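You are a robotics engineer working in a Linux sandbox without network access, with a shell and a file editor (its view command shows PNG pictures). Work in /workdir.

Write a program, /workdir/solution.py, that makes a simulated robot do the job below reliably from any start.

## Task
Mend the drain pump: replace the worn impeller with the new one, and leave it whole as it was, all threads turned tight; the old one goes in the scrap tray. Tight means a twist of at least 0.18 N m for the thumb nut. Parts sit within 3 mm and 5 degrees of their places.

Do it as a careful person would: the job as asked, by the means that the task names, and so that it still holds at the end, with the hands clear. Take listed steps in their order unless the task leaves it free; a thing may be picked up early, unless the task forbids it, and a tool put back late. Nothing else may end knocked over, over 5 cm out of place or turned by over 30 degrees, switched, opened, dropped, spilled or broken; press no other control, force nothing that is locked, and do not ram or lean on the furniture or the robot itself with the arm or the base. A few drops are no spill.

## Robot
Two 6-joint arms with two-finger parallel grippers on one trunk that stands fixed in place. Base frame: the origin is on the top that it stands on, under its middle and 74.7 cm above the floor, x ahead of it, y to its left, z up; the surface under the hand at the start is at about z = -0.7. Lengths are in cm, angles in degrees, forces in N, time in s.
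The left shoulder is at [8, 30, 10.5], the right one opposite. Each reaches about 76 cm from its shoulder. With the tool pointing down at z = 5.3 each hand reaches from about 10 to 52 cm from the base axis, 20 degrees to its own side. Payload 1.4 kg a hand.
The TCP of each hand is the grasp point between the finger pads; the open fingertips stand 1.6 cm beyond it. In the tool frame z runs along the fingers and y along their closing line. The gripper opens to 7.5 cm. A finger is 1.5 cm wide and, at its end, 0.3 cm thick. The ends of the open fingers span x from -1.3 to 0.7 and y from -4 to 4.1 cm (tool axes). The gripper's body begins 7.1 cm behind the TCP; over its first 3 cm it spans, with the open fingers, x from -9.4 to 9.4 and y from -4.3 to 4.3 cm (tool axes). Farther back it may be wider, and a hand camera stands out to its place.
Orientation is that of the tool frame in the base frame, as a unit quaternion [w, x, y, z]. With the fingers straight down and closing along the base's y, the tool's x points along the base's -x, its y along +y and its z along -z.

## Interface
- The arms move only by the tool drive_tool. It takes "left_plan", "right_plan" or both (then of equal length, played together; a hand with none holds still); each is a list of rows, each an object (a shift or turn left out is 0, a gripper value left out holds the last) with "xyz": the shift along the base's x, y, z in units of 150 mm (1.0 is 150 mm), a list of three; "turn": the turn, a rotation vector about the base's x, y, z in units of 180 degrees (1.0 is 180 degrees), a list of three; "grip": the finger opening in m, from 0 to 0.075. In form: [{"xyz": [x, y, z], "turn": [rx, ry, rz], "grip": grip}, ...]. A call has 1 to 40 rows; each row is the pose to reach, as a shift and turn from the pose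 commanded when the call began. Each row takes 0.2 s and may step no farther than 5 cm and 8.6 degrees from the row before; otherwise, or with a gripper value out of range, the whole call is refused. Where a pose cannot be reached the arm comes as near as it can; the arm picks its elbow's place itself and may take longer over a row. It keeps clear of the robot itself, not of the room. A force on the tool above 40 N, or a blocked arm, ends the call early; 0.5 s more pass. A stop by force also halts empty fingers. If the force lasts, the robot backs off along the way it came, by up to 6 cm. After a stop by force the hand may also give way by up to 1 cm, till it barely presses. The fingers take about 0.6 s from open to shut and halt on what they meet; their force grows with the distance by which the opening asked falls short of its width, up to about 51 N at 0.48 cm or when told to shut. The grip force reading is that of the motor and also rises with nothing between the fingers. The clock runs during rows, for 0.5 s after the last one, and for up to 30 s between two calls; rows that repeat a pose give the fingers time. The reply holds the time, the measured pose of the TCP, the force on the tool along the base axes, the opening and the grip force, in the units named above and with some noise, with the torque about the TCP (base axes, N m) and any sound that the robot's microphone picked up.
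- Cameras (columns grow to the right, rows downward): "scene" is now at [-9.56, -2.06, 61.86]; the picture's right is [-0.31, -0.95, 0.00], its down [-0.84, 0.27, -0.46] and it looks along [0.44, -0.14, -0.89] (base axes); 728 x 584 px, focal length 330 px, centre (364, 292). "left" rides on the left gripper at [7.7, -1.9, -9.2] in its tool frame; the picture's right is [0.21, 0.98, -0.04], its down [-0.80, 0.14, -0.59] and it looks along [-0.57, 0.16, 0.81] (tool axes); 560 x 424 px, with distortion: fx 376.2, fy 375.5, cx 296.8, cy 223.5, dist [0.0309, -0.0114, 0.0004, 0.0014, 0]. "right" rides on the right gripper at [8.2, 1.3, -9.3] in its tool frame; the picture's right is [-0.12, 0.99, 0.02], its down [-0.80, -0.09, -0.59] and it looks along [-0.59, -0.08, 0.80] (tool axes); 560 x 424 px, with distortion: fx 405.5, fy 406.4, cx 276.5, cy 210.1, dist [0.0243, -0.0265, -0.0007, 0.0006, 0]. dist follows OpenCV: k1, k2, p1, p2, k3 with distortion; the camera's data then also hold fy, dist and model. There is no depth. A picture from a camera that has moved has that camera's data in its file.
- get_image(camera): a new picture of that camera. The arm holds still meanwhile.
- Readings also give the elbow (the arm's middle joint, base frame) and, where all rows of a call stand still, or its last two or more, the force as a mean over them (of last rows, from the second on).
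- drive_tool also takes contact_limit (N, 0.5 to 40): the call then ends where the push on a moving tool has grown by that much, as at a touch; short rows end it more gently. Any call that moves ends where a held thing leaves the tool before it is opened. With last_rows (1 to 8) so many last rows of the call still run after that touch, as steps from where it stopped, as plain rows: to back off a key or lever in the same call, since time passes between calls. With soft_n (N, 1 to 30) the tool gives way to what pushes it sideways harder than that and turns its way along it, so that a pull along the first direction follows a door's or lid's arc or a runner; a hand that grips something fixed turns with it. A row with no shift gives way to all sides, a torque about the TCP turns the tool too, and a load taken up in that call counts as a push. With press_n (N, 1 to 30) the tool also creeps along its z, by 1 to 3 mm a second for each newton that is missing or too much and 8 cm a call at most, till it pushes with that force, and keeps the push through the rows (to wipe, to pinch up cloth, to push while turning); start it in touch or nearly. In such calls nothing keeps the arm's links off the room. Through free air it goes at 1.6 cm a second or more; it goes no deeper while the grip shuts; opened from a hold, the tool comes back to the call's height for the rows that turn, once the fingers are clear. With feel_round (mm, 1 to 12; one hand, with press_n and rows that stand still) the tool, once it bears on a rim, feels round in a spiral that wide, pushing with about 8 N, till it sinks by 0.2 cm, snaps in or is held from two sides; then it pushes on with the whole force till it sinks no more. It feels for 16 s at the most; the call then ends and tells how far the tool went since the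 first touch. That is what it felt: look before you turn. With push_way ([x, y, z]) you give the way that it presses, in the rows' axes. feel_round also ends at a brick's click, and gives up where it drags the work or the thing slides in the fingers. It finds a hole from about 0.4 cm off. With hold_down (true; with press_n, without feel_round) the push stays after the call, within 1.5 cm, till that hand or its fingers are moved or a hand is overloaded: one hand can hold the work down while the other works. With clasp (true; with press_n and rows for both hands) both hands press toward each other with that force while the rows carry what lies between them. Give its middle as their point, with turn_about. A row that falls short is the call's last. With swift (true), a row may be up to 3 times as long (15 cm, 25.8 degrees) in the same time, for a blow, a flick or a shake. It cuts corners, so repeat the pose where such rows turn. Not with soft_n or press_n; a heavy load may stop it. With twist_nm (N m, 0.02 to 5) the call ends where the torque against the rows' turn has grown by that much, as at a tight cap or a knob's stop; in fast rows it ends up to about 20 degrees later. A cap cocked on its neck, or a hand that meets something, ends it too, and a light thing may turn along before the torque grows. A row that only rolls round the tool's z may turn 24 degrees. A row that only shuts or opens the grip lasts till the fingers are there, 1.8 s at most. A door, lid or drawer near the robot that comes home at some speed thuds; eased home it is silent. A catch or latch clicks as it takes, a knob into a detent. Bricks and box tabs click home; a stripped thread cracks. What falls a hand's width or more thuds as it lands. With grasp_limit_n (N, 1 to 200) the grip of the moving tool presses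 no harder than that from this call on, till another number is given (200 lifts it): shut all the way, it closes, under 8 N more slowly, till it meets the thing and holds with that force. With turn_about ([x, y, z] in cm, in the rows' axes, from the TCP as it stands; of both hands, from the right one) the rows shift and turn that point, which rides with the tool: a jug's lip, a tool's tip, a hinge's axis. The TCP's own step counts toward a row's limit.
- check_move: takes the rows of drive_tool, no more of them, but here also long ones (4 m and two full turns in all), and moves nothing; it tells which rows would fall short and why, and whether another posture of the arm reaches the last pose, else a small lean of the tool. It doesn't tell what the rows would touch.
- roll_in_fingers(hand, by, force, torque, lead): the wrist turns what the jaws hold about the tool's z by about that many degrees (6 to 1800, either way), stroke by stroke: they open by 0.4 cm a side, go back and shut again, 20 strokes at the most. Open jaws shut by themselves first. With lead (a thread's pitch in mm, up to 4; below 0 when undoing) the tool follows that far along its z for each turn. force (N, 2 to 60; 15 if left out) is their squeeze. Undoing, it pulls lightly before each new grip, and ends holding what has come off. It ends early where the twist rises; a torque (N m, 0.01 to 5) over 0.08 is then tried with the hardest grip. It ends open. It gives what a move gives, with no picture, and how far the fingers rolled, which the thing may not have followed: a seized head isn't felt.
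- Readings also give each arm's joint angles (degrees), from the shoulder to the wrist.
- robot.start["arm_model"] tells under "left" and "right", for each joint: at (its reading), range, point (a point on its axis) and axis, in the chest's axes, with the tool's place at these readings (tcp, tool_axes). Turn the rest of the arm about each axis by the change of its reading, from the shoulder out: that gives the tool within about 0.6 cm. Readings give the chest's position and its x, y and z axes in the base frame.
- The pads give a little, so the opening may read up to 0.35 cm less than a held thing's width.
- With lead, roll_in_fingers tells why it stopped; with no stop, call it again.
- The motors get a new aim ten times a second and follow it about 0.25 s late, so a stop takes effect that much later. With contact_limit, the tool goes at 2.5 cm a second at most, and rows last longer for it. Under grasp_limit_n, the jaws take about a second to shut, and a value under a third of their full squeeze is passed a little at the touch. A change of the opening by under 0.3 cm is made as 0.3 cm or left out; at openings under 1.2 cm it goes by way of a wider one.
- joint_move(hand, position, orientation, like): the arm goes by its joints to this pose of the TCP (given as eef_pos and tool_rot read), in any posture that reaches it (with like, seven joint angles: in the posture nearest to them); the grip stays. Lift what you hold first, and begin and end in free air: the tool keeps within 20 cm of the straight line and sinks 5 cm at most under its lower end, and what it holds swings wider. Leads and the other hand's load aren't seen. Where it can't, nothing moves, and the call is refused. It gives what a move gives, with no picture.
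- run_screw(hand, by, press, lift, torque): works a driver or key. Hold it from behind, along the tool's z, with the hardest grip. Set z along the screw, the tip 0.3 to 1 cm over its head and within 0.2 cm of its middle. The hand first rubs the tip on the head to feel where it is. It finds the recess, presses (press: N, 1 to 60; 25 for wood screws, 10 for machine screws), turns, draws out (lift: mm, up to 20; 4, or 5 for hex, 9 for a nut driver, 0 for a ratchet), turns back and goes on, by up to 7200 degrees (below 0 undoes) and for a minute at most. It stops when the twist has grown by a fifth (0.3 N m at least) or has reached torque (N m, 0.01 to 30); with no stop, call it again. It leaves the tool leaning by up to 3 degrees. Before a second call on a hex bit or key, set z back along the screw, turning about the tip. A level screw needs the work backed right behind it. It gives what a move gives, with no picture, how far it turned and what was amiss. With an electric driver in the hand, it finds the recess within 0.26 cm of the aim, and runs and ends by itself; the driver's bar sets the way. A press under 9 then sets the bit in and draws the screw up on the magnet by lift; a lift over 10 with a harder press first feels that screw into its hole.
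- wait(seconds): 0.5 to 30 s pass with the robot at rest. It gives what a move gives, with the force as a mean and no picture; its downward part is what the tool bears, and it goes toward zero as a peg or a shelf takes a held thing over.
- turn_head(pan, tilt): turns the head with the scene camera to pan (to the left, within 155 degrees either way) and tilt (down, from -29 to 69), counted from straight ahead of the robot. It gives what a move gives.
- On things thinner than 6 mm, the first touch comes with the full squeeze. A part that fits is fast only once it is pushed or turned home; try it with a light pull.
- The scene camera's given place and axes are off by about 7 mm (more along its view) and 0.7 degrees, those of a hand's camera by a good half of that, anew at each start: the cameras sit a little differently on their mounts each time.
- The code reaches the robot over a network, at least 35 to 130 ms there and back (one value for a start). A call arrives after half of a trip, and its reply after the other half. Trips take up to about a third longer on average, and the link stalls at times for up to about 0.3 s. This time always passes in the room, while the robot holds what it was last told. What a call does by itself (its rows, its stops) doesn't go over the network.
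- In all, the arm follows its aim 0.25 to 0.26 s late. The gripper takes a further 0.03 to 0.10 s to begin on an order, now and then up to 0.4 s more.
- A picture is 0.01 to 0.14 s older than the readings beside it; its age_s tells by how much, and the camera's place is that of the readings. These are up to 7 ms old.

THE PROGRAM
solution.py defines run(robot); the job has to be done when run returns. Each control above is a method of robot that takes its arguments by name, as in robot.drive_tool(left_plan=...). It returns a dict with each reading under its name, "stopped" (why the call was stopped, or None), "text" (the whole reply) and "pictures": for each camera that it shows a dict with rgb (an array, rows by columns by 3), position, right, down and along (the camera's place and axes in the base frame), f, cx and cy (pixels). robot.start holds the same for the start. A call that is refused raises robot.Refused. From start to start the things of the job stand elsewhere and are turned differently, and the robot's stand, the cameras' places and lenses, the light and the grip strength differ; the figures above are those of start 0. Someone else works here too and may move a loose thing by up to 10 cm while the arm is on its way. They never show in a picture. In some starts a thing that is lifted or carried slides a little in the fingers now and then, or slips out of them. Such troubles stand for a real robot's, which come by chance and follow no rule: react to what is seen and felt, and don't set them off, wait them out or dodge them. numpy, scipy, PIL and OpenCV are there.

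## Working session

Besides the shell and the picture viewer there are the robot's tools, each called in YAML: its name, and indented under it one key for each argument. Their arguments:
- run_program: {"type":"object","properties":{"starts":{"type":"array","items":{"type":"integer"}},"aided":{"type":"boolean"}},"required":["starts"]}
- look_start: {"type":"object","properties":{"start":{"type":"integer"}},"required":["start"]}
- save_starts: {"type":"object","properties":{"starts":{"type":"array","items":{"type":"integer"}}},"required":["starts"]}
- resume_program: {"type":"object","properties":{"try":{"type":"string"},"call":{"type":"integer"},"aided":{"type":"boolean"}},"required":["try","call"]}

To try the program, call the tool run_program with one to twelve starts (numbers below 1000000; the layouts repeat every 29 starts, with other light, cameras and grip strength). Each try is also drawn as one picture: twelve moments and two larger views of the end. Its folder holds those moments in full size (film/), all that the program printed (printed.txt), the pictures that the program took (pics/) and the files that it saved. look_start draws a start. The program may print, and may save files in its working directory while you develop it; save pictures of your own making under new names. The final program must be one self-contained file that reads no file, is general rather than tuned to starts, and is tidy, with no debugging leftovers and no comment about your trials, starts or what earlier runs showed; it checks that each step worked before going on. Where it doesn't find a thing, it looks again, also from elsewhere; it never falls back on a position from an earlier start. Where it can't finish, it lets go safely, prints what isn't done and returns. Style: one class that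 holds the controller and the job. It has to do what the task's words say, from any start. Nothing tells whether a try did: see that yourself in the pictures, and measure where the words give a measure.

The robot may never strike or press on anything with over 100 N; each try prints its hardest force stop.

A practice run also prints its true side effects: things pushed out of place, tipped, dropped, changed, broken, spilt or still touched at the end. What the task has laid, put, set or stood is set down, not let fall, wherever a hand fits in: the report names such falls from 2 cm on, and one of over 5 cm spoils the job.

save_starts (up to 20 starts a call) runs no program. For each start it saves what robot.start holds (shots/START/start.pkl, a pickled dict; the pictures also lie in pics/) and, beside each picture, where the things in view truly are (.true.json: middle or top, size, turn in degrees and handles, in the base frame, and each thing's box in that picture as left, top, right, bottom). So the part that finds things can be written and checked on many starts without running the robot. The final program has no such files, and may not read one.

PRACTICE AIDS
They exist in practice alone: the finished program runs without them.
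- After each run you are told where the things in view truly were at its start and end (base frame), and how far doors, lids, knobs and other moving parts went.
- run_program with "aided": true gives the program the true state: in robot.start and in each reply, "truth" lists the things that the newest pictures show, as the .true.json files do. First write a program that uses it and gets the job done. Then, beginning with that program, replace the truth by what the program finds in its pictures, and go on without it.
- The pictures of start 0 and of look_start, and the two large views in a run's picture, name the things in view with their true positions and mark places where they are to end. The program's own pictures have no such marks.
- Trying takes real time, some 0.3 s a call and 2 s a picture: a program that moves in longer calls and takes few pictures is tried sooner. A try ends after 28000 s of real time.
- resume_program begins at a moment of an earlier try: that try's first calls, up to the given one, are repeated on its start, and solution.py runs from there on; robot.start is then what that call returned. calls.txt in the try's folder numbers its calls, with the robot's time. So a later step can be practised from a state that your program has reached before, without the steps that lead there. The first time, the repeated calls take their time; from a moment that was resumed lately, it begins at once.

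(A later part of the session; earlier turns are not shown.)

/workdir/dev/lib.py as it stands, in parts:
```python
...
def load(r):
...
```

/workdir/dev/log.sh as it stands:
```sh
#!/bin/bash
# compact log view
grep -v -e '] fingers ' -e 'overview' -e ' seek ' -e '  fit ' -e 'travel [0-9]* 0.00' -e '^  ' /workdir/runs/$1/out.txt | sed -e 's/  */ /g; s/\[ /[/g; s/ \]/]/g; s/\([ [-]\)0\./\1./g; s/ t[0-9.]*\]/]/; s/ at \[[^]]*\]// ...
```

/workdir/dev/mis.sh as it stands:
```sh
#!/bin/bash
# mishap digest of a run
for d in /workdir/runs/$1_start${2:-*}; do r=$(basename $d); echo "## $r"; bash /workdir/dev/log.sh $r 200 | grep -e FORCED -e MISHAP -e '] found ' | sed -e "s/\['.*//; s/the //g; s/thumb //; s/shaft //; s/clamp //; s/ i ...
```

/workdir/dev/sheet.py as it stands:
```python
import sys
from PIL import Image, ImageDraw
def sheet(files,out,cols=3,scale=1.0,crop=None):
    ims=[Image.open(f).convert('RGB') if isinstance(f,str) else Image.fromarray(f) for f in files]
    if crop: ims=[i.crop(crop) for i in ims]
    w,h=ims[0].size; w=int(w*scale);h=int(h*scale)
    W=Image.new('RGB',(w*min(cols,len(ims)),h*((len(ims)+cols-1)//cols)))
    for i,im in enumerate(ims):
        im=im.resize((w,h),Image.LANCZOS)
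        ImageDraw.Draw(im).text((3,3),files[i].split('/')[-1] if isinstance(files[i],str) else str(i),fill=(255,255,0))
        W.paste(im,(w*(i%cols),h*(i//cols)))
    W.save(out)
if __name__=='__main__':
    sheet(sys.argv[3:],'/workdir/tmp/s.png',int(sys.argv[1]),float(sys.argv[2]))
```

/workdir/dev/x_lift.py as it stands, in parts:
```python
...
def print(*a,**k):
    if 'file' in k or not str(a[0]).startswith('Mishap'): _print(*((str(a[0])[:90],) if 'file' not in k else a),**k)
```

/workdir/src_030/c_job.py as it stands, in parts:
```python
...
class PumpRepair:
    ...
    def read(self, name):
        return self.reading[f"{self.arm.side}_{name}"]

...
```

```bash
cd /workdir && sed -n '950,$p' src/c_job.py
```

```text
            nut.pose = up(max(THREAD - turns * PITCH, 0)) @ self.seat(nut)
            poses = nut.pose @ inv(self.seat(nut)) @ stroke
            self.swing(poses, self.opening(nut) - 0.5)
            self.close_on(nut)
            if snug and self.tighten(poses[::-1][:35]):
                return
            snug = self.swing(poses[::-1], twist_nm=0.2) or self.read("wrist_torque")[2] > 0.18
            turns += (len(stroke) - 1) / 90
            self.note("run", turns, bool(snug), self.read("wrist_torque")[2])  #D
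        raise RuntimeError("the thumb nut doesn't get tight")

    def tighten(self, poses):
        """Turn a gripped nut on in small steps; tells whether the twist got well over TIGHT."""
        twists = [0]
        for pose in poses:
            self.drive([pose] * 3)
            twists.append(self.read("wrist_torque")[2])
            if np.mean(twists[-2:]) >= 2.2 * TIGHT:
                break
        self.note("tight", twists[-4:], len(twists))  #D
        return np.sort(twists)[-2:].mean() >= 1.8 * TIGHT

    # ------------------------------------------------------------ putting a part

    def free_poses(self, part):
        """Poses of the held part on the bare top that the arm can give it."""
        space = cv2.distanceTransform(self.bare.astype(np.uint8), cv2.DIST_L2, 3) / 2
        spots = self.on_table(self.cells[::3, ::3][space[::3, ::3] > 2])
        spots = spots[self.inside_rim(spots) > 10]
        poses = (shift(spots)[:, None] @ spin(Z, np.arange(0, 360, 20) * DEG)).reshape(-1, 4, 4)
        poses = poses @ resting(part, inv(part.hold), part.span)
        poses = poses[self.in_reach(up(5) @ poses @ inv(part.hold), 12 * DEG)]
        outline = carry(poses, part_balls(part)[:, :3])[..., :2]
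        return poses[lookup(space, 2 * (outline - self.cells[0, 0])[..., ::-1]).min(1) > 0.7]

    def lay_down(self, part):
        """Set the held part on a free piece of the top, in easy reach."""
        self.map_table(self.overview())
        poses = self.random.permutation(self.free_poses(part))[:1500]
        tools = poses @ inv(part.hold)
        room = self.room(tools, self.opening(part), self.obstacles(), part)
        reach = norm(place(poses) - BASES[self.arm.side], axis=1)
        worth = (np.minimum(room, 2.5) - 0.04 * norm(place(poses) - place(self.pump.pose), axis=1)
                 - 0.3 * abs(self.joints(tools)[:, 5]) - 0.15 * np.maximum(abs(reach - 28) - 7, 0))
        if self.new.pose is not None and self.new is not part:
            worth += 0.3 * np.minimum(clearance(carry_balls(poses, part_balls(part)), [self.new]), 6)
        if not (room > 0.8).any():
            raise RuntimeError(f"there is no free place for the {part.name}")
        best = np.where(room > 0.8, worth, -np.inf).argmax()
        self.note("spot", part.name, len(poses), place(poses[best])[:2], room[best], reach[best], tilt(poses[best]) / DEG, tilt(tools[best] @ DOWN) / DEG)  #D
        self.set_down(part, poses[best], "table")

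    def scrap(self, part):
        """Set the held part in the scrap tray."""
        for _ in range(5):
            if self.tray.pose is None:
                self.find(self.tray)
            upright = np.array([self.tray.pose @ shift((x, 0, TRAY_FLOOR)) @ spin(Z, yaw * DEG) @ inv(part.hold)
                                for x in (-2, 0, 2) for yaw in range(0, 360, 15)])
            tools = up(-5) @ self.leaned(up(5) @ upright)
            worth = (np.minimum(self.room(tools, self.opening(part), self.obstacles(), part), 2)
                     - 2 * tilt(tools @ DOWN) - 0.3 * abs(self.joints(tools)[:, 5]))
            goal = inv(self.tray.pose) @ tools[worth.argmax()]
            self.travel(up(5) @ self.tray.pose @ goal)
            if self.follow(self.tray) < 1:
                self.set_down(part, self.tray.pose @ goal @ part.hold, "tray")
                return
        raise RuntimeError("the scrap tray is not where it was seen")

    def set_down(self, part, pose, where):
        self.travel(up(3) @ pose @ inv(part.hold))
        self.check_hold(self.look())
        way = place(pose) - place(part.pose)
        lowest = carry(part.pose, part_balls(part)[:, :3])[:, 2].min()
        way[2] = self.table.pose[2, 3] + TRAY_FLOOR * (where == "tray") + 0.5 - lowest
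        self.glide(shift(way) @ self.aim(), 0.7)
        self.touch_down(2.5)
        part.pose = self.tool() @ part.hold
        self.note("down", part.name, place(part.pose), self.table.pose[2, 3])  #D
        self.let_go(part, where)
        pose = part.pose
        if tilt(pose) > 40 * DEG or self.follow(part) > 2:
            part.pose = pose
            self.miss(part)
            raise RuntimeError(f"the {part.name} doesn't lie as it was set down")

    def let_go(self, part, where):
        self.held, part.where = None, where
        self.drive([up(0.35 * (where != "pump")) @ self.aim()], self.opening(part))
        self.rise(part.free)

    def sight_in(self, part):
        """Measure where the held part and the pump are, both in one picture."""
        view = self.look()
        if not (self.check_hold(view) and self.take_bearings(view)):
            raise RuntimeError(f"the {part.name} can't be made out over the pump")

    def line_up(self, part, goal):
        """Hold a part exactly over its seat."""
        for _ in range(3):
            self.glide(goal @ inv(part.hold))
            self.settle(goal @ inv(part.hold), 0.1, place(part.hold))
            self.sight_in(part)
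            error = inv(goal) @ self.tool() @ part.hold
            self.note("line up", part.name, place(error), rotation(error) / DEG)  #D
            if norm(place(error)[:2]) < 0.13 and tilt(error) < 2.5 * DEG:
                return

    def ease_down(self, part, seat, start, end, radius):
        """Lower the held part over its seat, circling; tells the height that it got to."""
        rows = np.arange(1, 300 * radius ** 2 + 4)
        share = rows / len(rows)
        size = radius * np.minimum(np.minimum(0.3 + share, 1), (len(rows) - rows) / 2)
        offsets = np.c_[size * np.cos(rows), size * np.sin(rows), start + (end - start) * share ** 0.7]
        twist = size / STUD * np.sin(rows / 2.3) * (part is self.bar)
        self.drive(seat @ shift(offsets) @ spin(Z, twist) @ inv(part.hold))
        error = inv(seat) @ self.tool() @ part.hold
        self.note("ease", part.name, end, radius, place(error), self.read("ft_force"))  #D
        return error[2, 3]

    def slide_on(self, part, seat, rest):
        """Slide the held part down till it rests; where it catches, line it up anew."""
        height, radii = part.entry * self.scale, [0.12, 0.2, 0.28, 0.2, 0.35, 0.28, 0.35]
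        while radii:
            self.line_up(part, seat @ up(height + 0.3))
            aim, radius = height + 0.15, radii.pop(0)
            while True:
                start, aim = aim, max(aim - 0.8, rest - 0.5)
                height, radius = self.ease_down(part, seat, start, aim, radius), 0.12
                if aim <= rest - 0.5 and height < rest + 0.2:
                    return
                if height > max(aim + 0.35, rest + 0.2):
                    break
        raise RuntimeError(f"the {part.name} doesn't go on")

    def mount(self, part):
        """Fit the held part to its seat on the pump."""
        seats = self.seat(part) @ spin(Z, np.arange(part.fold) * 2 * np.pi / part.fold)
        seat = self.choose(seats, self.rate_at_pump(seats @ inv(part.hold), part), part)
        above = seat @ up(part.free * self.scale + 0.3)
        self.travel(self.leaned(above @ inv(part.hold)))
        self.sight_in(part)
        self.glide(self.leaned(above @ inv(part.hold)))
        self.slide_on(part, seat, {"thumb nut": THREAD, "shaft clip": 0.17}.get(part.name, 0))
        if part is self.clip:
            self.press_home()
        if part.name == "thumb nut":
            self.screw_tight(part)
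        part.pose = part.last_seen = self.seat(part)
        self.let_go(part, "pump")
        if not self.seated(self.look(), part):
            raise RuntimeError(f"the {part.name} doesn't sit in its place")

    def press_home(self):
        """Press the held clip down, harder and harder, till it snaps on."""
        for steps in range(1, 10):
            self.rise(-0.4, 0.2)
            self.note("press", steps, self.tool()[2, 3], self.read("ft_force"))  #D
            if "snap" in self.reading["text"]:
                return self.rise(0.4 * steps + 0.3)
            if self.read("ft_force")[2] > 32:
                break
        raise RuntimeError("the shaft clip doesn't snap on")

    # ------------------------------------------------------------ the whole job

    def back_off(self, part):
        """After a mishap, draw the hand clear of the work and empty it."""
        if not self.held:
            self.grip(self.opening(part))
        near_pump = norm((place(self.tool()) - place(self.pump.pose))[:2]) < 8
        floor = (self.seat(part) if near_pump else self.table.pose)[2, 3]
        self.rise(max(floor + (part.free + part.tips + 2) * self.scale - self.aim()[2, 3], 0))
        if self.held:
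            self.lay_down(part)

    def move(self, part, put):
        """Take a part and put it in its next place, afresh as often as something goes wrong."""
        for attempt in range(12):
            try:
                if attempt:
                    self.back_off(part)
                if part.pose is None:
                    self.find(part)
                elif put == self.lay_down and part.where == "table":
                    return
                else:
                    self.map_table(self.overview())
                if part.where == "tray":
                    return
                if self.take(part):
                    return put(part)
            except RuntimeError as mishap:
                print(f"Mishap: {mishap}.")
                self.note("MISHAP", mishap, [f.name for f in _tb.extract_tb(mishap.__traceback__)][1:], place(self.tool()))  #D
                if part.where == "fallen" and part.pose is not None:
                    self.miss(part)
        raise RuntimeError(f"the {part.name} could not be put in its place")

    def withdraw(self):
        """Empty the hand, if need be onto what is below it, and draw it clear of the work."""
        for attempt in range(5):
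            try:
                if self.held and attempt > 1:
                    self.touch_down(30)
                    self.let_go(self.held, "fallen")
                if self.part:
                    self.back_off(self.part)
                return self.travel(self.parked())
            except RuntimeError as mishap:
                print(f"Mishap: {mishap}.")

    def run(self):
        covers = [*self.nuts, self.bar, self.housing, self.clip]
        steps = [*((part, self.lay_down, "taken off") for part in covers),
                 (self.worn, self.scrap, "scrapped"),
                 *((part, self.mount, "fitted") for part in (self.new, *covers[::-1]))]
        try:
            self.survey()
            while steps:
                self.part, put, _ = steps[0]
                self.note("=== STEP", self.part.name, put.__name__)  #D
                self.move(self.part, put)
                steps.pop(0)
            print("The pump is mended.")
        except RuntimeError as failure:
            print(f"Stopped because {failure}. Not done:",
                  ", ".join(f"{part.name} {deed}" for part, _, deed in steps))
        self.withdraw()


def run(robot):
    PumpRepair(robot).run()
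```

```bash
cd /workdir && cat dev/rng.sh; bash dev/rng.sh 030_start164 118 170 170 40; bash dev/mis.sh 030 169 1200;  bash dev/mis.sh 030 173 1400
```

```text
#!/bin/bash
# rng.sh RUN FROM TO [width]
bash /workdir/dev/log.sh $1 ${4:-130} | awk -v a=$2 -v b=$3 '{n=substr($1,2)+0} n>=a&&n<=b' | head -${5:-40}
[124] FORCED clamp bar rise 2.91
[126] MISHAP the clamp bar slipped out of the fingers ['take', 'rise', '_d', 'drive'] [21.85 -10.01 14.47]
[130] seated clamp bar .86 [.09 -.01 .02] [-.16 -.51 .04] err [.56 .15 -.07] yaw -81.7/-81.0 tilt .0/0
[137] hold clamp bar .85 .85 [-.11 -. 1.85] [-.06 .03] err [.63 .07 -.06] yaw -81.5/-81.0 tilt .4/0
[138] spot clamp bar 910 [30. -47.5] 2.59 29.70 .00 .07
[139] !! drive_tool ['stopped in row 10 (right hand): the held thing the tool; the commanded pose is now the measured one']
[139] MISHAP the clamp bar slipped out of the fingers ['lay_down', 'set_down', 'travel', '_d', 'drive'] [32.96 -26.21 17.04]
[143] seated clamp bar .23 [.03 -.06 -.03] [-.02 .72 -1.39] err [-7.94 13.15 9.03] yaw -81.7/-158.0 tilt .0/0
[143] inspect clamp bar [33. -22. .69] 1.37 1
[146] seated clamp bar .28 [.02 -.04 -.1] [1.24 -2.08 -.23] err [-7.94 13.15 9.03] yaw -81.7/-158.0 tilt .0/0
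[146] inspect clamp bar [27. -24.5 .69] 1.65 1
[149] seated clamp bar .55 [-. -.01 .01] [.23 .29 .23] err [-7.94 13.15 9.03] yaw -81.7/-158.0 tilt .0/0
[156] MISHAP the fingers didn't close on the clamp bar ['take', 'close_on'] [21.7 -9.88 10.7]
[165] MISHAP the fingers didn't close on the clamp bar ['take', 'close_on'] [21.81 -9.95 10.82]
## 030_start169
[61] FORCED nut rise 2.71;[156] FORCED nut rise 3.48;[174] found nut fallen err [.14 .08 -.02] tilt 90.0/90;[194] nut doesn't lie as it was set down ;[256] nut is not to be seen ;[299] there is no clear way for arm ;[361] nut is not to be seen ;[423] nut is not to be seen ;[485] nut is not to be seen ;[547] nut is not to be seen ;[608] nut is not to be seen ;[670] nut is not to be seen ;[732] nut is not to be seen ;

## 030_start173
[125] FORCED bar rise 1.75;[136] bar doesn't lie as it was set down ;[198] bar is not to be seen ;[262] bar is not to be seen ;[285] found bar fallen err [.01 -.3 .48] tilt .6/0;[303] bar doesn't lie as it was set down ;[365] bar is not to be seen ;[409] there is no clear way for arm ;[472] bar is not to be seen ;[497] found bar fallen err [-.02 -.37 -.36] tilt 179.8/0;[523] bar doesn't lie as it was set down ;[542] found bar fallen err [.12 -.39 .47] tilt 179.3/180;[558] bar doesn't lie as it was set down ;
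```

```bash
cd /workdir && for d in runs/028_* runs/029_* runs/030_*; do bash dev/log.sh $(basename $d) 200 | grep '] seated' ; done | python3 -c "
import sys,re,numpy as np,collections
D=collections.defaultdict(list)
for l in sys.stdin:
    m=re.match(r'\[\d+\] seated ([a-z ]+) (-?[\d.]+) \[.*?\] \[.*?\] err \[(.*?)\]',l)
    if not m: continue
    e=np.array([float(x if x not in ('.','-.') else 0) for x in m[3].split()])
    D[m[1],np.linalg.norm(e)<1.3].append(float(m[2]))
for k in sorted(D): print(k,len(D[k]),np.percentile(D[k],[0,5,50,95,99,100]).round(2))
"; bash dev/rng.sh 030_start169 150 200 170 40; echo; bash dev/rng.sh 030_start173 118 146 170 40
```

```text
('clamp bar', np.False_) 112 [0.   0.   0.   0.25 0.32 0.55]
('clamp bar', np.True_) 35 [0.75 0.77 0.85 0.89 0.91 0.91]
('housing', np.True_) 35 [0.74 0.78 0.83 0.89 0.89 0.89]
('new impeller', np.False_) 9 [0.   0.   0.   0.15 0.17 0.17]
('new impeller', np.True_) 31 [0.65 0.66 0.75 0.8  0.81 0.81]
('shaft clip', np.False_) 4 [0.   0.06 0.4  0.42 0.42 0.42]
('shaft clip', np.True_) 33 [0.75 0.77 0.82 0.89 0.9  0.91]
('thumb nut', np.False_) 164 [0.   0.   0.   0.36 0.43 0.55]
('thumb nut', np.True_) 75 [0.26 0.32 0.79 0.85 0.86 0.87]
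('worn impeller', np.True_) 2 [0.77 0.77 0.78 0.78 0.78 0.78]
[154] pull 6.78 .48
[156] FORCED thumb nut rise 3.48
[158] MISHAP the thumb nut slipped out of the fingers ['take', 'rise', '_d', 'drive'] [20.33 18.17 15.03]
[162] seated thumb nut .16 [.01 .03 -.02] [-.3 .35 .] err [.15 1.99 -.31] yaw -103.9/-12.0 tilt .0/90
[162] inspect thumb nut [20.94 16.61 9.94] 1.06 1
[165] seated thumb nut .31 [.1 .01 .13] [1.41 .09 -.01] err [.15 1.99 -.31] yaw -103.9/-12.0 tilt .0/90
[165] inspect thumb nut [24.57 18.8 2.44] 1.28 2
[168] seated thumb nut .36 [.04 .04 .04] [-.68 -.23 .] err [.15 1.99 -.31] yaw -103.9/-12.0 tilt .0/90
[168] inspect thumb nut [20.94 16.61 9.94] 2.06 3
[171] seated thumb nut .17 [-.04 -.05 -.05] [.41 .05 -.] err [.15 1.99 -.31] yaw -103.9/-12.0 tilt .0/90
[171] inspect thumb nut [24.57 18.8 2.44] 2.03 4
[171] fallen thumb nut 4 4.69 .53 .02 err [-.68 1.71 -4.71] yaw -103.6/-12.0 tilt 129.8/90
[174] seated thumb nut .26 [-.02 .04 -.04] [.39 .17 .] err [.15 1.99 -.31] yaw -103.9/-12.0 tilt .0/90
[174] inspect thumb nut [20.94 16.61 8.44] 2.76 5
[174] fallen thumb nut 5 243.33 .74 .48 err [.14 .08 -.02] yaw -13.7/-12.0 tilt 90.0/90
[174] found thumb nut fallen err [.14 .08 -.02] yaw -13.7/-12.0 tilt 90.0/90
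[174] odd thumb nut 2.37 [-.33 .59 1.43] 72.54 18.95 94
[176] follow thumb nut .78 [-.16 .16 .08] err [-.02 .24 .06] yaw -13.8/-12.0 tilt 89.8/90
[182] follow thumb nut .75 [-.02 .19 -.01] err [-.03 .33 .06] yaw -13.6/-13.0 tilt 89.3/90
[185] hold thumb nut .66 .69 [1.11 -.1 1.03] [-54.21 .53] err [. .41 .26] yaw -18.0/-10.0 tilt 89.8/91
[187] spot thumb nut 1500 [33. 23.] 2.42 27.89 29.18 41.95
[188] !! drive_tool ['heard: thud, thud, thud']
[189] hold thumb nut .18 .45 [1.11 -.1 1.03] [-54.21 .53] err [6.36 -6. 3.07] yaw 43.5/-136.0 tilt 30.3/0
[191] down thumb nut [35.4 22.45 2.73] -.36
[194] follow thumb nut .13 [.09 -.07 -3.07] err [8.8 -6.32 -.03] yaw 42.0/-136.0 tilt .0/0
[194] MISHAP the thumb nut doesn't lie as it was set down ['back_off', 'lay_down', 'set_down'] [33.35 23.09 4.5]
[198] seated thumb nut .00 [-. . .] [. . -.] err [-6.35 -10.31 9.29] yaw -103.9/-136.0 tilt .0/0
[198] inspect thumb nut [35.5 22.5 .44] -.00 1

[118] follow thumb nut .77 [-.04 .03 .06] err [.07 -.1 .17] yaw 99.2/174.0 tilt .1/0
[118] === STEP clamp bar lay_down
[125] FORCED clamp bar rise 1.75
[128] hold clamp bar .50 .67 [.24 .01 1.75] [9.37 .65] err [.12 -.46 2.62] yaw -82.9/-83.0 tilt 9.2/0
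[129] spot clamp bar 1500 [22.5 -46.] 2.73 22.98 .00 9.43
[131] hold clamp bar .43 .61 [-.25 -. 2.94] [18.53 .49] err [-.09 -.15 1.33] yaw 139.7/140.0 tilt 11.8/0
[133] down clamp bar [23.05 -46.69 3.53] -.11
[136] follow clamp bar .51 [.08 . -3.67] err [.13 -.48 -2.82] yaw 139.6/140.0 tilt .1/0
[136] MISHAP the clamp bar doesn't lie as it was set down ['lay_down', 'set_down'] [23.04 -46.62 10.34]
[140] seated clamp bar .00 [. . .] [. . .] err [-7.97 39.99 5.92] yaw -82.7/140.0 tilt .0/0
[140] inspect clamp bar [25. -45.5 .69] 1.29 1
[141] !! drive_tool ['right hand out of reach, approached as far as the arm can: row 4 (row 4: joint 4 at its end (1 is at the shoulder); short by .8 cm and .0 degrees)']
[143] seated clamp bar .00 [. . .] [. . .] err [-7.97 39.99 5.92] yaw -82.7/140.0 tilt .0/0
[143] inspect clamp bar [28. -51. .69] 2.19 2
[146] seated clamp bar .00 [. . .] [. . .] err [-7.97 39.99 5.92] yaw -82.7/140.0 tilt .0/0
[146] inspect clamp bar [24.5 -46. .69] 2.90 3
```

```bash
cd /workdir && cat dev/rd.py | head -20; python3 dev/rd.py 030_start169 183 193 finger_gap;  python3 dev/rd.py 030_start169 183 193 finger_force; bash dev/rng.sh 030_start169 198 300 150 200 | grep -v seated | head -50; bash dev/rng.sh 030_start169 198 800 150 2000 | grep seated | sed -e 's/seated.*err//' | awk '{k=$2$3$4} k!=p{print} {p=k}' | head; cat tmp/v4.py
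```

```text
exec(open('/workdir/dev/lib.py').read())
L=load(sys.argv[1]); name=sys.argv[4] if sys.argv[4:] else 'zzz'
for n in range(int(sys.argv[2]),int(sys.argv[3])+1):
    c,k,r=L['rec'][n-1]
    if c=='drive_tool':
        s=[x for x in k if x.endswith('plan')][0]; p=k[s]; s=s[:-4]
        print(n,len(p),np.array(p[-1]['xyz'])*15,p[0].get('grip',''),r[s+'eef_pos'],r[s+'ft_force'],r[s+'finger_gap'],[(t['centre'],t['tilt']) for t in r.get('truth',[]) if name in t['name']])
    else: print(n,c,[(t['centre'],t['tilt']) for t in r.get('truth',[]) if name in t['name']])
183 1 [-0. -0. -0.] 0.0 [19.88, 16.29, 10.94] [-3.8, -2.3, 5.7] 2.74 []
184 7 [0.02 0.03 2.6 ]  [19.93, 16.18, 12.26] [0.9, 1.0, -4.4] 2.71 []
185 get_image []
186 2 [0.01 0.01 1.13]  [19.6, 16.29, 13.61] [-2.0, 1.4, -4.1] 2.71 []
187 get_image []
188 20 [13.52  6.27 -9.72]  [32.71, 22.54, 4.19] [0.8, 0.8, 1.1] 2.67 []
189 get_image []
190 4 [ 0.38  0.13 -2.4 ]  [35.08, 22.23, 4.03] [-2.8, 1.0, 10.1] 2.67 []
191 1 [ 0.   -0.   -0.35]  [35.35, 22.18, 4.02] [-4.4, -0.5, 8.5] 2.67 []
192 1 [-0.    0.    0.35] 0.03869862000755455 [34.06, 22.55, 2.59] [0.5, -0.5, 0.2] 3.86 []
193 4 [-0.    0.01  2.61]  [33.26, 22.75, 4.31] [0.4, -0.6, -1.5] 3.86 []
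183 1 [-0. -0. -0.] 0.0 [19.88, 16.29, 10.94] [-3.8, -2.3, 5.7] 2.74 []
184 7 [0.02 0.03 2.6 ]  [19.93, 16.18, 12.26] [0.9, 1.0, -4.4] 2.71 []
185 get_image []
186 2 [0.01 0.01 1.13]  [19.6, 16.29, 13.61] [-2.0, 1.4, -4.1] 2.71 []
187 get_image []
188 20 [13.52  6.27 -9.72]  [32.71, 22.54, 4.19] [0.8, 0.8, 1.1] 2.67 []
189 get_image []
190 4 [ 0.38  0.13 -2.4 ]  [35.08, 22.23, 4.03] [-2.8, 1.0, 10.1] 2.67 []
191 1 [ 0.   -0.   -0.35]  [35.35, 22.18, 4.02] [-4.4, -0.5, 8.5] 2.67 []
192 1 [-0.    0.    0.35] 0.03869862000755455 [34.06, 22.55, 2.59] [0.5, -0.5, 0.2] 3.86 []
193 4 [-0.    0.01  2.61]  [33.26, 22.75, 4.31] [0.4, -0.6, -1.5] 3.86 []
[198] inspect thumb nut [35.5 22.5 .44] -.00 1
[201] inspect thumb nut [40. 18.5 .44] -.00 2
[204] inspect thumb nut [28.94 17.72 11.44] -.00 0
[207] inspect thumb nut [29. 28.5 .44] .00 0
[210] inspect thumb nut [26.5 21.5 .44] -.00 0
[213] inspect thumb nut [45. 22. .44] -.00 4
[213] fallen thumb nut 4 7.51 .63 -.07 err [28.6 -3.42 .07] yaw -160.4/-136.0 tilt 163.4/0
[216] inspect thumb nut [23.12 19.16 5.44] -.00 3
[219] inspect thumb nut [24.95 14.07 2.44] -.00 4
[219] fallen thumb nut 4 -2.00 .00 .00 err [-13.89 -13.65 4.21] yaw -69.7/-136.0 tilt 32.6/0
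[222] inspect thumb nut [39.5 12.5 .44] -.05 6
[222] fallen thumb nut 5 .85 .58 -.23 err [27.66 -21.72 -.21] yaw -158.6/-136.0 tilt 148.3/0
[225] inspect thumb nut [40. 18.5 .44] -.00 8
[225] fallen thumb nut 5 -11.29 .48 -.25 err [25.87 -8.62 -.28] yaw -109.7/-136.0 tilt 71.6/0
[228] inspect thumb nut [21.68 13.34 8.44] -.00 4
[228] fallen thumb nut 4 -2.00 .00 .00 err [-12.81 -12.98 3.58] yaw 99.9/-136.0 tilt 147.4/0
[231] inspect thumb nut [19.85 18.43 11.44] -.01 4
[231] fallen thumb nut 4 -2.29 .00 -.24 err [-14.75 -12.41 6.48] yaw 143.7/-136.0 tilt 46.2/0
[234] inspect thumb nut [19.12 15.51 2.44] -.00 5
[234] fallen thumb nut 5 -2.50 .00 .00 err [-17.64 -12.41 .34] yaw -92.1/-136.0 tilt 14.2/0
[237] inspect thumb nut [52. 27. .44] -.01 7
[237] fallen thumb nut 5 1.03 .55 -.12 err [25.67 -8.61 -.03] yaw 40.8/-136.0 tilt 94.4/0
[240] inspect thumb nut [28.94 17.72 12.94] -.00 7
[240] fallen thumb nut 5 -33.60 .42 -.17 err [-10.39 -12.67 9.78] yaw -70.8/-136.0 tilt 5.8/0
[243] inspect thumb nut [23.51 8.25 2.44] -.00 7
[243] fallen thumb nut 5 3.18 .64 -.33 err [-12.35 -16.25 3.37] yaw 81.8/-136.0 tilt 88.1/0
[246] inspect thumb nut [28. 28.5 .44] -.00 8
[246] fallen thumb nut 5 .62 .53 -.03 err [-7.79 -.57 .47] yaw -15.4/-136.0 tilt 30.2/0
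[249] inspect thumb nut [45. 22. .44] -.00 8
[249] fallen thumb nut 5 5.94 .59 -.06 err [26.9 -8.04 .32] yaw 34.2/-136.0 tilt 72.7/0
[252] inspect thumb nut [15.85 14.78 8.44] -.00 5
[252] fallen thumb nut 5 -2.50 .00 -.00 err [-19.11 -12.11 .36] yaw -2.2/-136.0 tilt 143.2/0
[255] inspect thumb nut [17.68 9.69 3.94] -.00 8
[255] fallen thumb nut 5 -2.28 .56 -.25 err [-12.17 -26.96 .4] yaw 146.0/-136.0 tilt 92.2/0
[256] MISHAP the thumb nut is not to be seen ['find', 'search'] [14.37 5.98 18.72]
[260] inspect thumb nut [35.5 22.5 .44] .00 0
[263] inspect thumb nut [38. 17. .44] -.00 1
[266] inspect thumb nut [41.5 22. .44] -.00 2
[269] inspect thumb nut [28.94 17.72 11.44] -.00 0
[272] inspect thumb nut [28. 28.5 .44] -.00 1
[275] inspect thumb nut [27.5 17. .44] -.01 4
[275] fallen thumb nut 4 -2.00 .00 .00 err [-10.25 -8.8 1.82] yaw 175.2/-136.0 tilt 36.1/0
[278] inspect thumb nut [23.12 19.16 3.94] -.00 4
[278] fallen thumb nut 4 -2.00 .00 .00 err [-10.94 -8.75 1.88] yaw 17.0/-136.0 tilt 21.6/0
[281] inspect thumb nut [47. 25. .44] -.04 4
[281] fallen thumb nut 4 -2.00 .00 .00 err [19.71 4.76 .23] yaw -5.6/-136.0 tilt 62.8/0
[284] inspect thumb nut [21.3 18.07 9.94] -.00 5
[284] fallen thumb nut 5 .18 .52 -.07 err [-10.66 -10.74 4.31] yaw 147.5/-136.0 tilt 121.5/0
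[287] inspect thumb nut [23.13 12.98 2.44] -.00 6
[287] fallen thumb nut 5 -2.60 .00 -.07 err [-14.36 -21.11 2.02] yaw 135.3/-136.0 tilt 53.3/0
[198]  [-6.35 -10.31 9.29] yaw -103.9/-136.0 tilt .0/0
[201] seated thumb nut .30 [.05 -.05 -.01] [.48 .3 .]
[204]  [-6.35 -10.31 9.29] yaw -103.9/-136.0 tilt .0/0
[263] seated thumb nut .30 [-.06 -.08 -.12] [.27 -.45 -.]
[266]  [-6.35 -10.31 9.29] yaw -103.9/-136.0 tilt .0/0
[299] seated thumb nut .49 [-.03 . -.05] [1.52 -.25 -.01]
[306]  [-6.35 -10.31 9.29] yaw -103.9/-136.0 tilt .0/0
[392] seated thumb nut .41 [.13 .02 .04] [-.96 2.07 .]
[395]  [-6.35 -10.31 9.29] yaw -103.9/-136.0 tilt .0/0
[430] seated thumb nut .43 [.08 -.06 .1] [.14 .17 -.01]
exec(open('dev/lib.py').read())
ims=[]
for a in sys.argv[1:]:
    r,cs=a.split(':'); L=load(r)
    for c in map(int,cs.split(',')):
        c=min(L['file'],key=lambda n:abs(n-c)); ts=[t for t in L['tr'] if t['call']==c]
        if ts:
            t=max(ts,key=lambda t:t['match']+(t['things'][0][0]!='pump')); v,th,ot=tview(L,t); im=overlay(v,th,ot,k=2)
        else: im=cv2.resize(cv2.imread(L['file'][c])[...,::-1],None,fx=2,fy=2)
        cv2.putText(im,f'{r[9:]}:{c}',(10,40),0,1.3,(255,0,255),3); ims.append(im)
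tile(ims,3 if len(ims)>4 else 2,520 if len(ims)>4 else 620)
```

```bash
cd /workdir && python3 tmp/v4.py 030_start169:185,187,189,194,197,198; ls runs/030_start169; cat runs/030_start169/*.txt | grep -i -e 'side eff' -A6 | head -20
```

```text
calls.txt
film
film.png
log.pkl
out.txt
pics
printed.txt
solution.py
```

View /workdir/tmp/s.png

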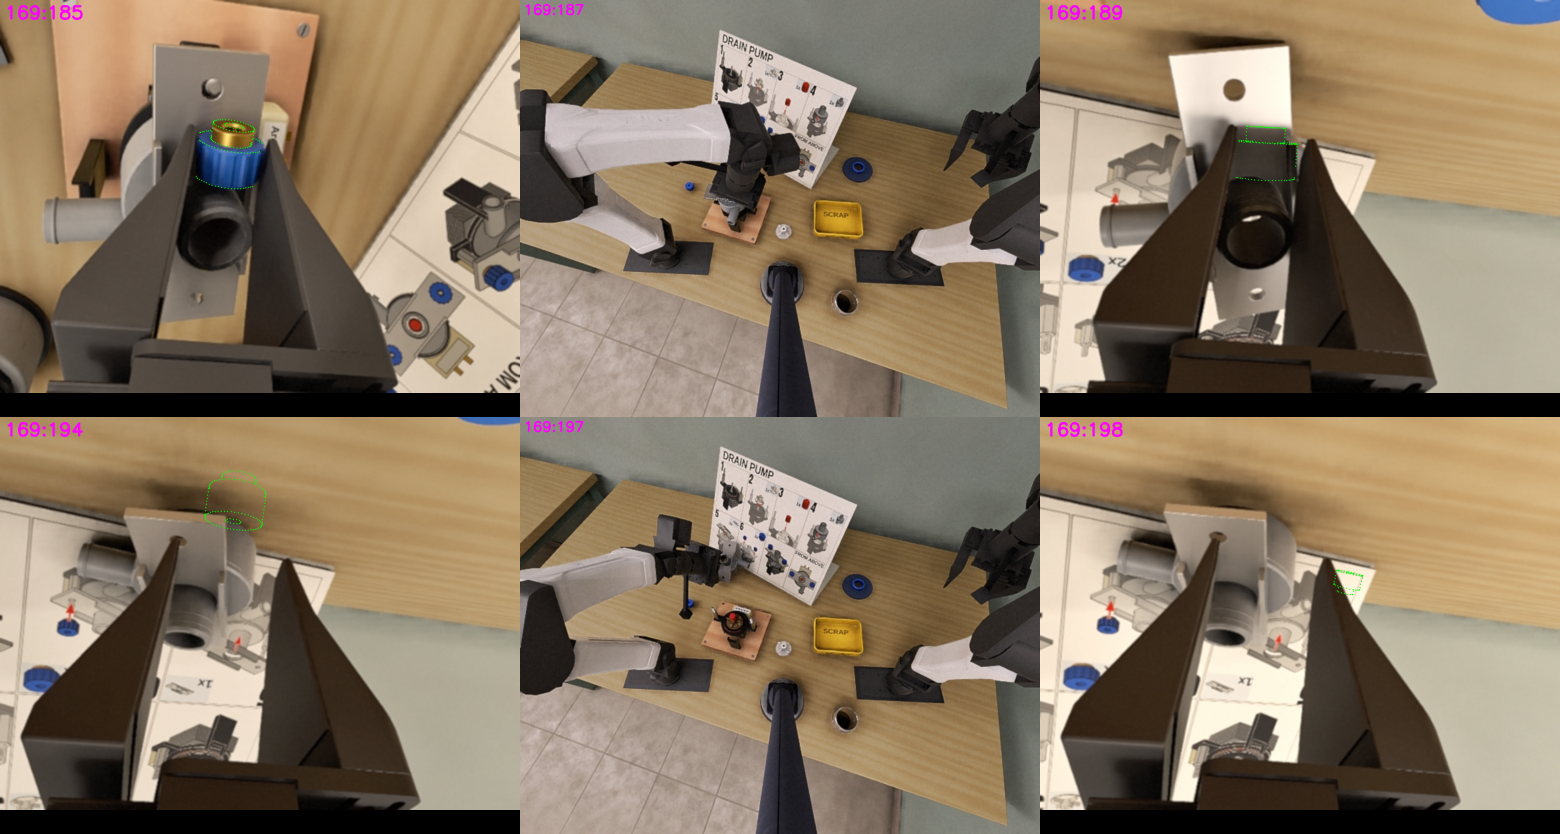

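```bash
cd /workdir && cat > tmp/gap.py <<'E'
exec(open('/workdir/dev/lib.py').read())
import glob,os,collections
D=collections.defaultdict(list)
for d in sorted(glob.glob('runs/02[578]_*')):
    L=load(os.path.basename(d)); g0=None
    for n,(c,k,r) in enumerate(L['rec'],1):
        if c!='drive_tool': continue
        s=[x for x in k if x.endswith('plan')][0]; p=k[s]; s=s[:-4]; g=r[s+'finger_gap']
        if 'grip' in p[0]:
            if g0: D[round(g0*2)/2].append((round(lo/g0,2),os.path.basename(d)[:3]+d.split('start')[1],n))
            g0=lo=g if p[0]['grip']==0 else None
        elif g0: lo=min(lo,g)
        if r.get('stopped') and 'held' in r['stopped']: print(d,n,r['stopped'][:90],g)
for k in sorted(D): print(k,len(D[k]),sorted(D[k])[:6])
L=load('030_start164')
for t in L['tr']:
    if t['call'] in (130,149): print(t['call'],t['things'][0][0],round(t['match'],2),{k:v for k,v in t.items() if k in('n','edges')})
E
OMP_NUM_THREADS=1 python3 tmp/gap.py
```

```text
runs/025_start23 149 stopped in row 9 (right hand): the held thing left the tool; the commanded pose is now the 0.0
runs/025_start23 478 stopped in row 6 (right hand): the held thing left the tool; the commanded pose is now the 0.0
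runs/028_start116 272 stopped in row 16 (right hand): the held thing left the tool; the commanded pose is now th 0.0
runs/028_start122 268 stopped in row 9 (right hand): the held thing left the tool; the commanded pose is now the 0.0
1.5 147 [(0.0, '02523', 150), (0.97, '0251', 176), (0.97, '0251', 200), (0.97, '02529', 176), (0.97, '027102', 269), (0.98, '027104', 187)]
2.0 680 [(0.0, '02523', 479), (0.97, '02518', 339), (0.97, '02518', 418), (0.97, '02534', 412), (0.97, '027102', 571), (0.97, '028123', 352)]
2.5 1035 [(0.96, '028119', 354), (0.97, '02529', 328), (0.97, '027106', 403), (0.97, '027107', 412), (0.97, '027108', 343), (0.97, '028116', 399)]
3.0 41 [(0.99, '027114', 255), (1.0, '02524', 143), (1.0, '02524', 252), (1.0, '02529', 144), (1.0, '02529', 244), (1.0, '0253', 169)]
4.0 54 [(0.0, '028116', 273), (0.0, '028122', 269), (0.99, '02523', 121), (1.0, '0251', 126), (1.0, '0251', 270), (1.0, '02518', 125)]
4.5 23 [(0.99, '028118', 142), (1.0, '0253', 153), (1.0, '0253', 295), (1.0, '0258', 134), (1.0, '0258', 266), (1.0, '0259', 140)]
130 pump 0.77 {}
130 clamp bar 0.86 {}
149 pump 0.4 {}
149 pump 0.51 {}
149 clamp bar 0.55 {}
```

```bash
cd /workdir && for d in runs/028_* runs/029_* runs/030_*; do bash dev/log.sh $(basename $d) 200 | grep -A1 '] tight' | grep '] seated thumb' | awk '{print $5}' ; done | sort -n | head -8 | tr '\n' ' '; cat dev/ed.py; grep -n "def align" -A48 src/b_vis.py
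```

```text
.70 .72 .72 .74 .74 .74 .74 .75 class Ed:
    def __init__(s,f): s.f='/workdir/src/'+f; s.c=open(s.f).read()
    def rep(s,a,b,n=1):
        assert s.c.count(a)>=1,a
        assert n==0 or s.c.count(a)==n,(s.c.count(a),a)
        s.c=s.c.replace(a,b)
    def cut(s,a,b,new):
        i=s.c.index(a); j=s.c.index(b,i+1) if b else len(s.c); s.c=s.c[:i]+new+s.c[j:]
    def fn(s,name,new):
        import re
        m=re.search(r'^( *)def '+name+r'\(',s.c,re.M); ind=m.group(1)
        e=re.compile(r'^ {0,%d}[^ \n]'%len(ind),re.M).search(s.c,s.c.index('\n',m.end()))
        j=e.start() if e else len(s.c); tail=s.c[m.start():j]; tail=tail[len(tail.rstrip('\n')):]
        s.c=s.c[:m.start()]+(new.strip('\n')+tail if new else '')+s.c[j:]
    def save(s): open(s.f,'w').write(s.c)
G,V,J=Ed('a_geo.py'),Ed('b_vis.py'),Ed('c_job.py')
def save(): G.save();V.save();J.save()
124:def align(sights, frame, spread, reach, guess=np.zeros(6), dark_inside=False):
125-    """The motion that lays model edges on the pictures' edges, and the share that match.
126-
127-    sights are pairs of a view and the edges that it shows, given in frame; spread is the size
128-    to be expected of the shift along and the turn about frame's axes; reach is how many
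129-    pixels off the edges may lie at first.
130-    """
131-    sights = [(view, edges) for view, edges in sights if len(edges) >= 12]
132-    if not sights:
133-        return SAME, 0.0
134-    state, stiffness = np.array(guess, float), np.diag(1 / np.square(spread))
135-    for width in [*np.geomspace(reach, 1.5, 2 + int(2.2 * np.log(reach / 1.5))), 1.5]:
136-        rows = np.vstack([edge_misfit(*sight, frame, state, width, dark_inside) for sight in sights])
137-        slopes, offset, weight, change = rows[:, :6], rows[:, 6], rows[:, 7], np.zeros(6)
138-        for tolerance in np.array([0.8, 0.8, 0.4, 0.4, 0.4]) * width:
139-            trust = slopes.T * weight / (1 + ((slopes @ change - offset) / tolerance) ** 2)
140-            trust /= width ** 2
141-            change = np.linalg.solve(trust @ slopes + stiffness, trust @ offset - stiffness @ state)
142-        state += change
143-    match = np.mean(weight * np.exp(-0.5 * (slopes @ change - offset) ** 2))
144-    return frame @ shift(state[:3]) @ turn(state[3:]) @ inv(frame), match
145-
146-
147-def finger_edges(gap):
148-    """Rows (point, direction) along the outline of both fingers, in the tool frame."""
149-    rows = np.vstack([along(a, b, 0.3 if norm(a - b) > 1 else 0.13)
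150-                      for a, b in zip(FINGER, FINGER[1:])]) + (0, gap / 2, 0, 0, 0, 0)
151-    return np.vstack([rows, rows * (1, -1, 1, -1, 1, -1)])
152-
153-
154-def colours(view, wood):
155-    """Layers that mark each colour, judged against the log colour of the wooden top."""
156-    red, green, blue = np.moveaxis(np.log(view.image + 8) - wood, -1, 0)
157-    cool, light, sallow = blue - red, (red + green) / 2, blue - green < -0.45
158-    halfway = max(0.11, 0.45 * (wood[0] - wood[2]))
159-    grey = (cool > halfway) & (view.image[..., 2] < 1.5 * view.image[..., 0])
160-    return {"blue": (cool > 0.8) & (view.image[..., 2] > 1.5 * view.image[..., 0] + 12),
161-            "red": green - red < -0.6,
162-            "yellow": sallow & (light > -0.9),
163-            "white": grey & (blue > -0.35),
164-            "grey": grey & (light > -1.5),
165-            "brown": (light < -0.45) & (abs(green - red + 0.34) < 0.26) & (cool < 0.05) & ~sallow,
166-            "wood": (abs(cool) < halfway) & (abs(green - red) < 0.1) & (abs(light) < 0.5)}
167-
168-
169-def patches(layer):
170-    """The connected patches of a layer, as (area, centre, layer of the patch)."""
171-    closed = cv2.morphologyEx(layer.astype(np.uint8), cv2.MORPH_CLOSE, np.ones((3, 3), np.uint8))
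172-    count, labels, stats, centres = cv2.connectedComponentsWithStats(closed)
```

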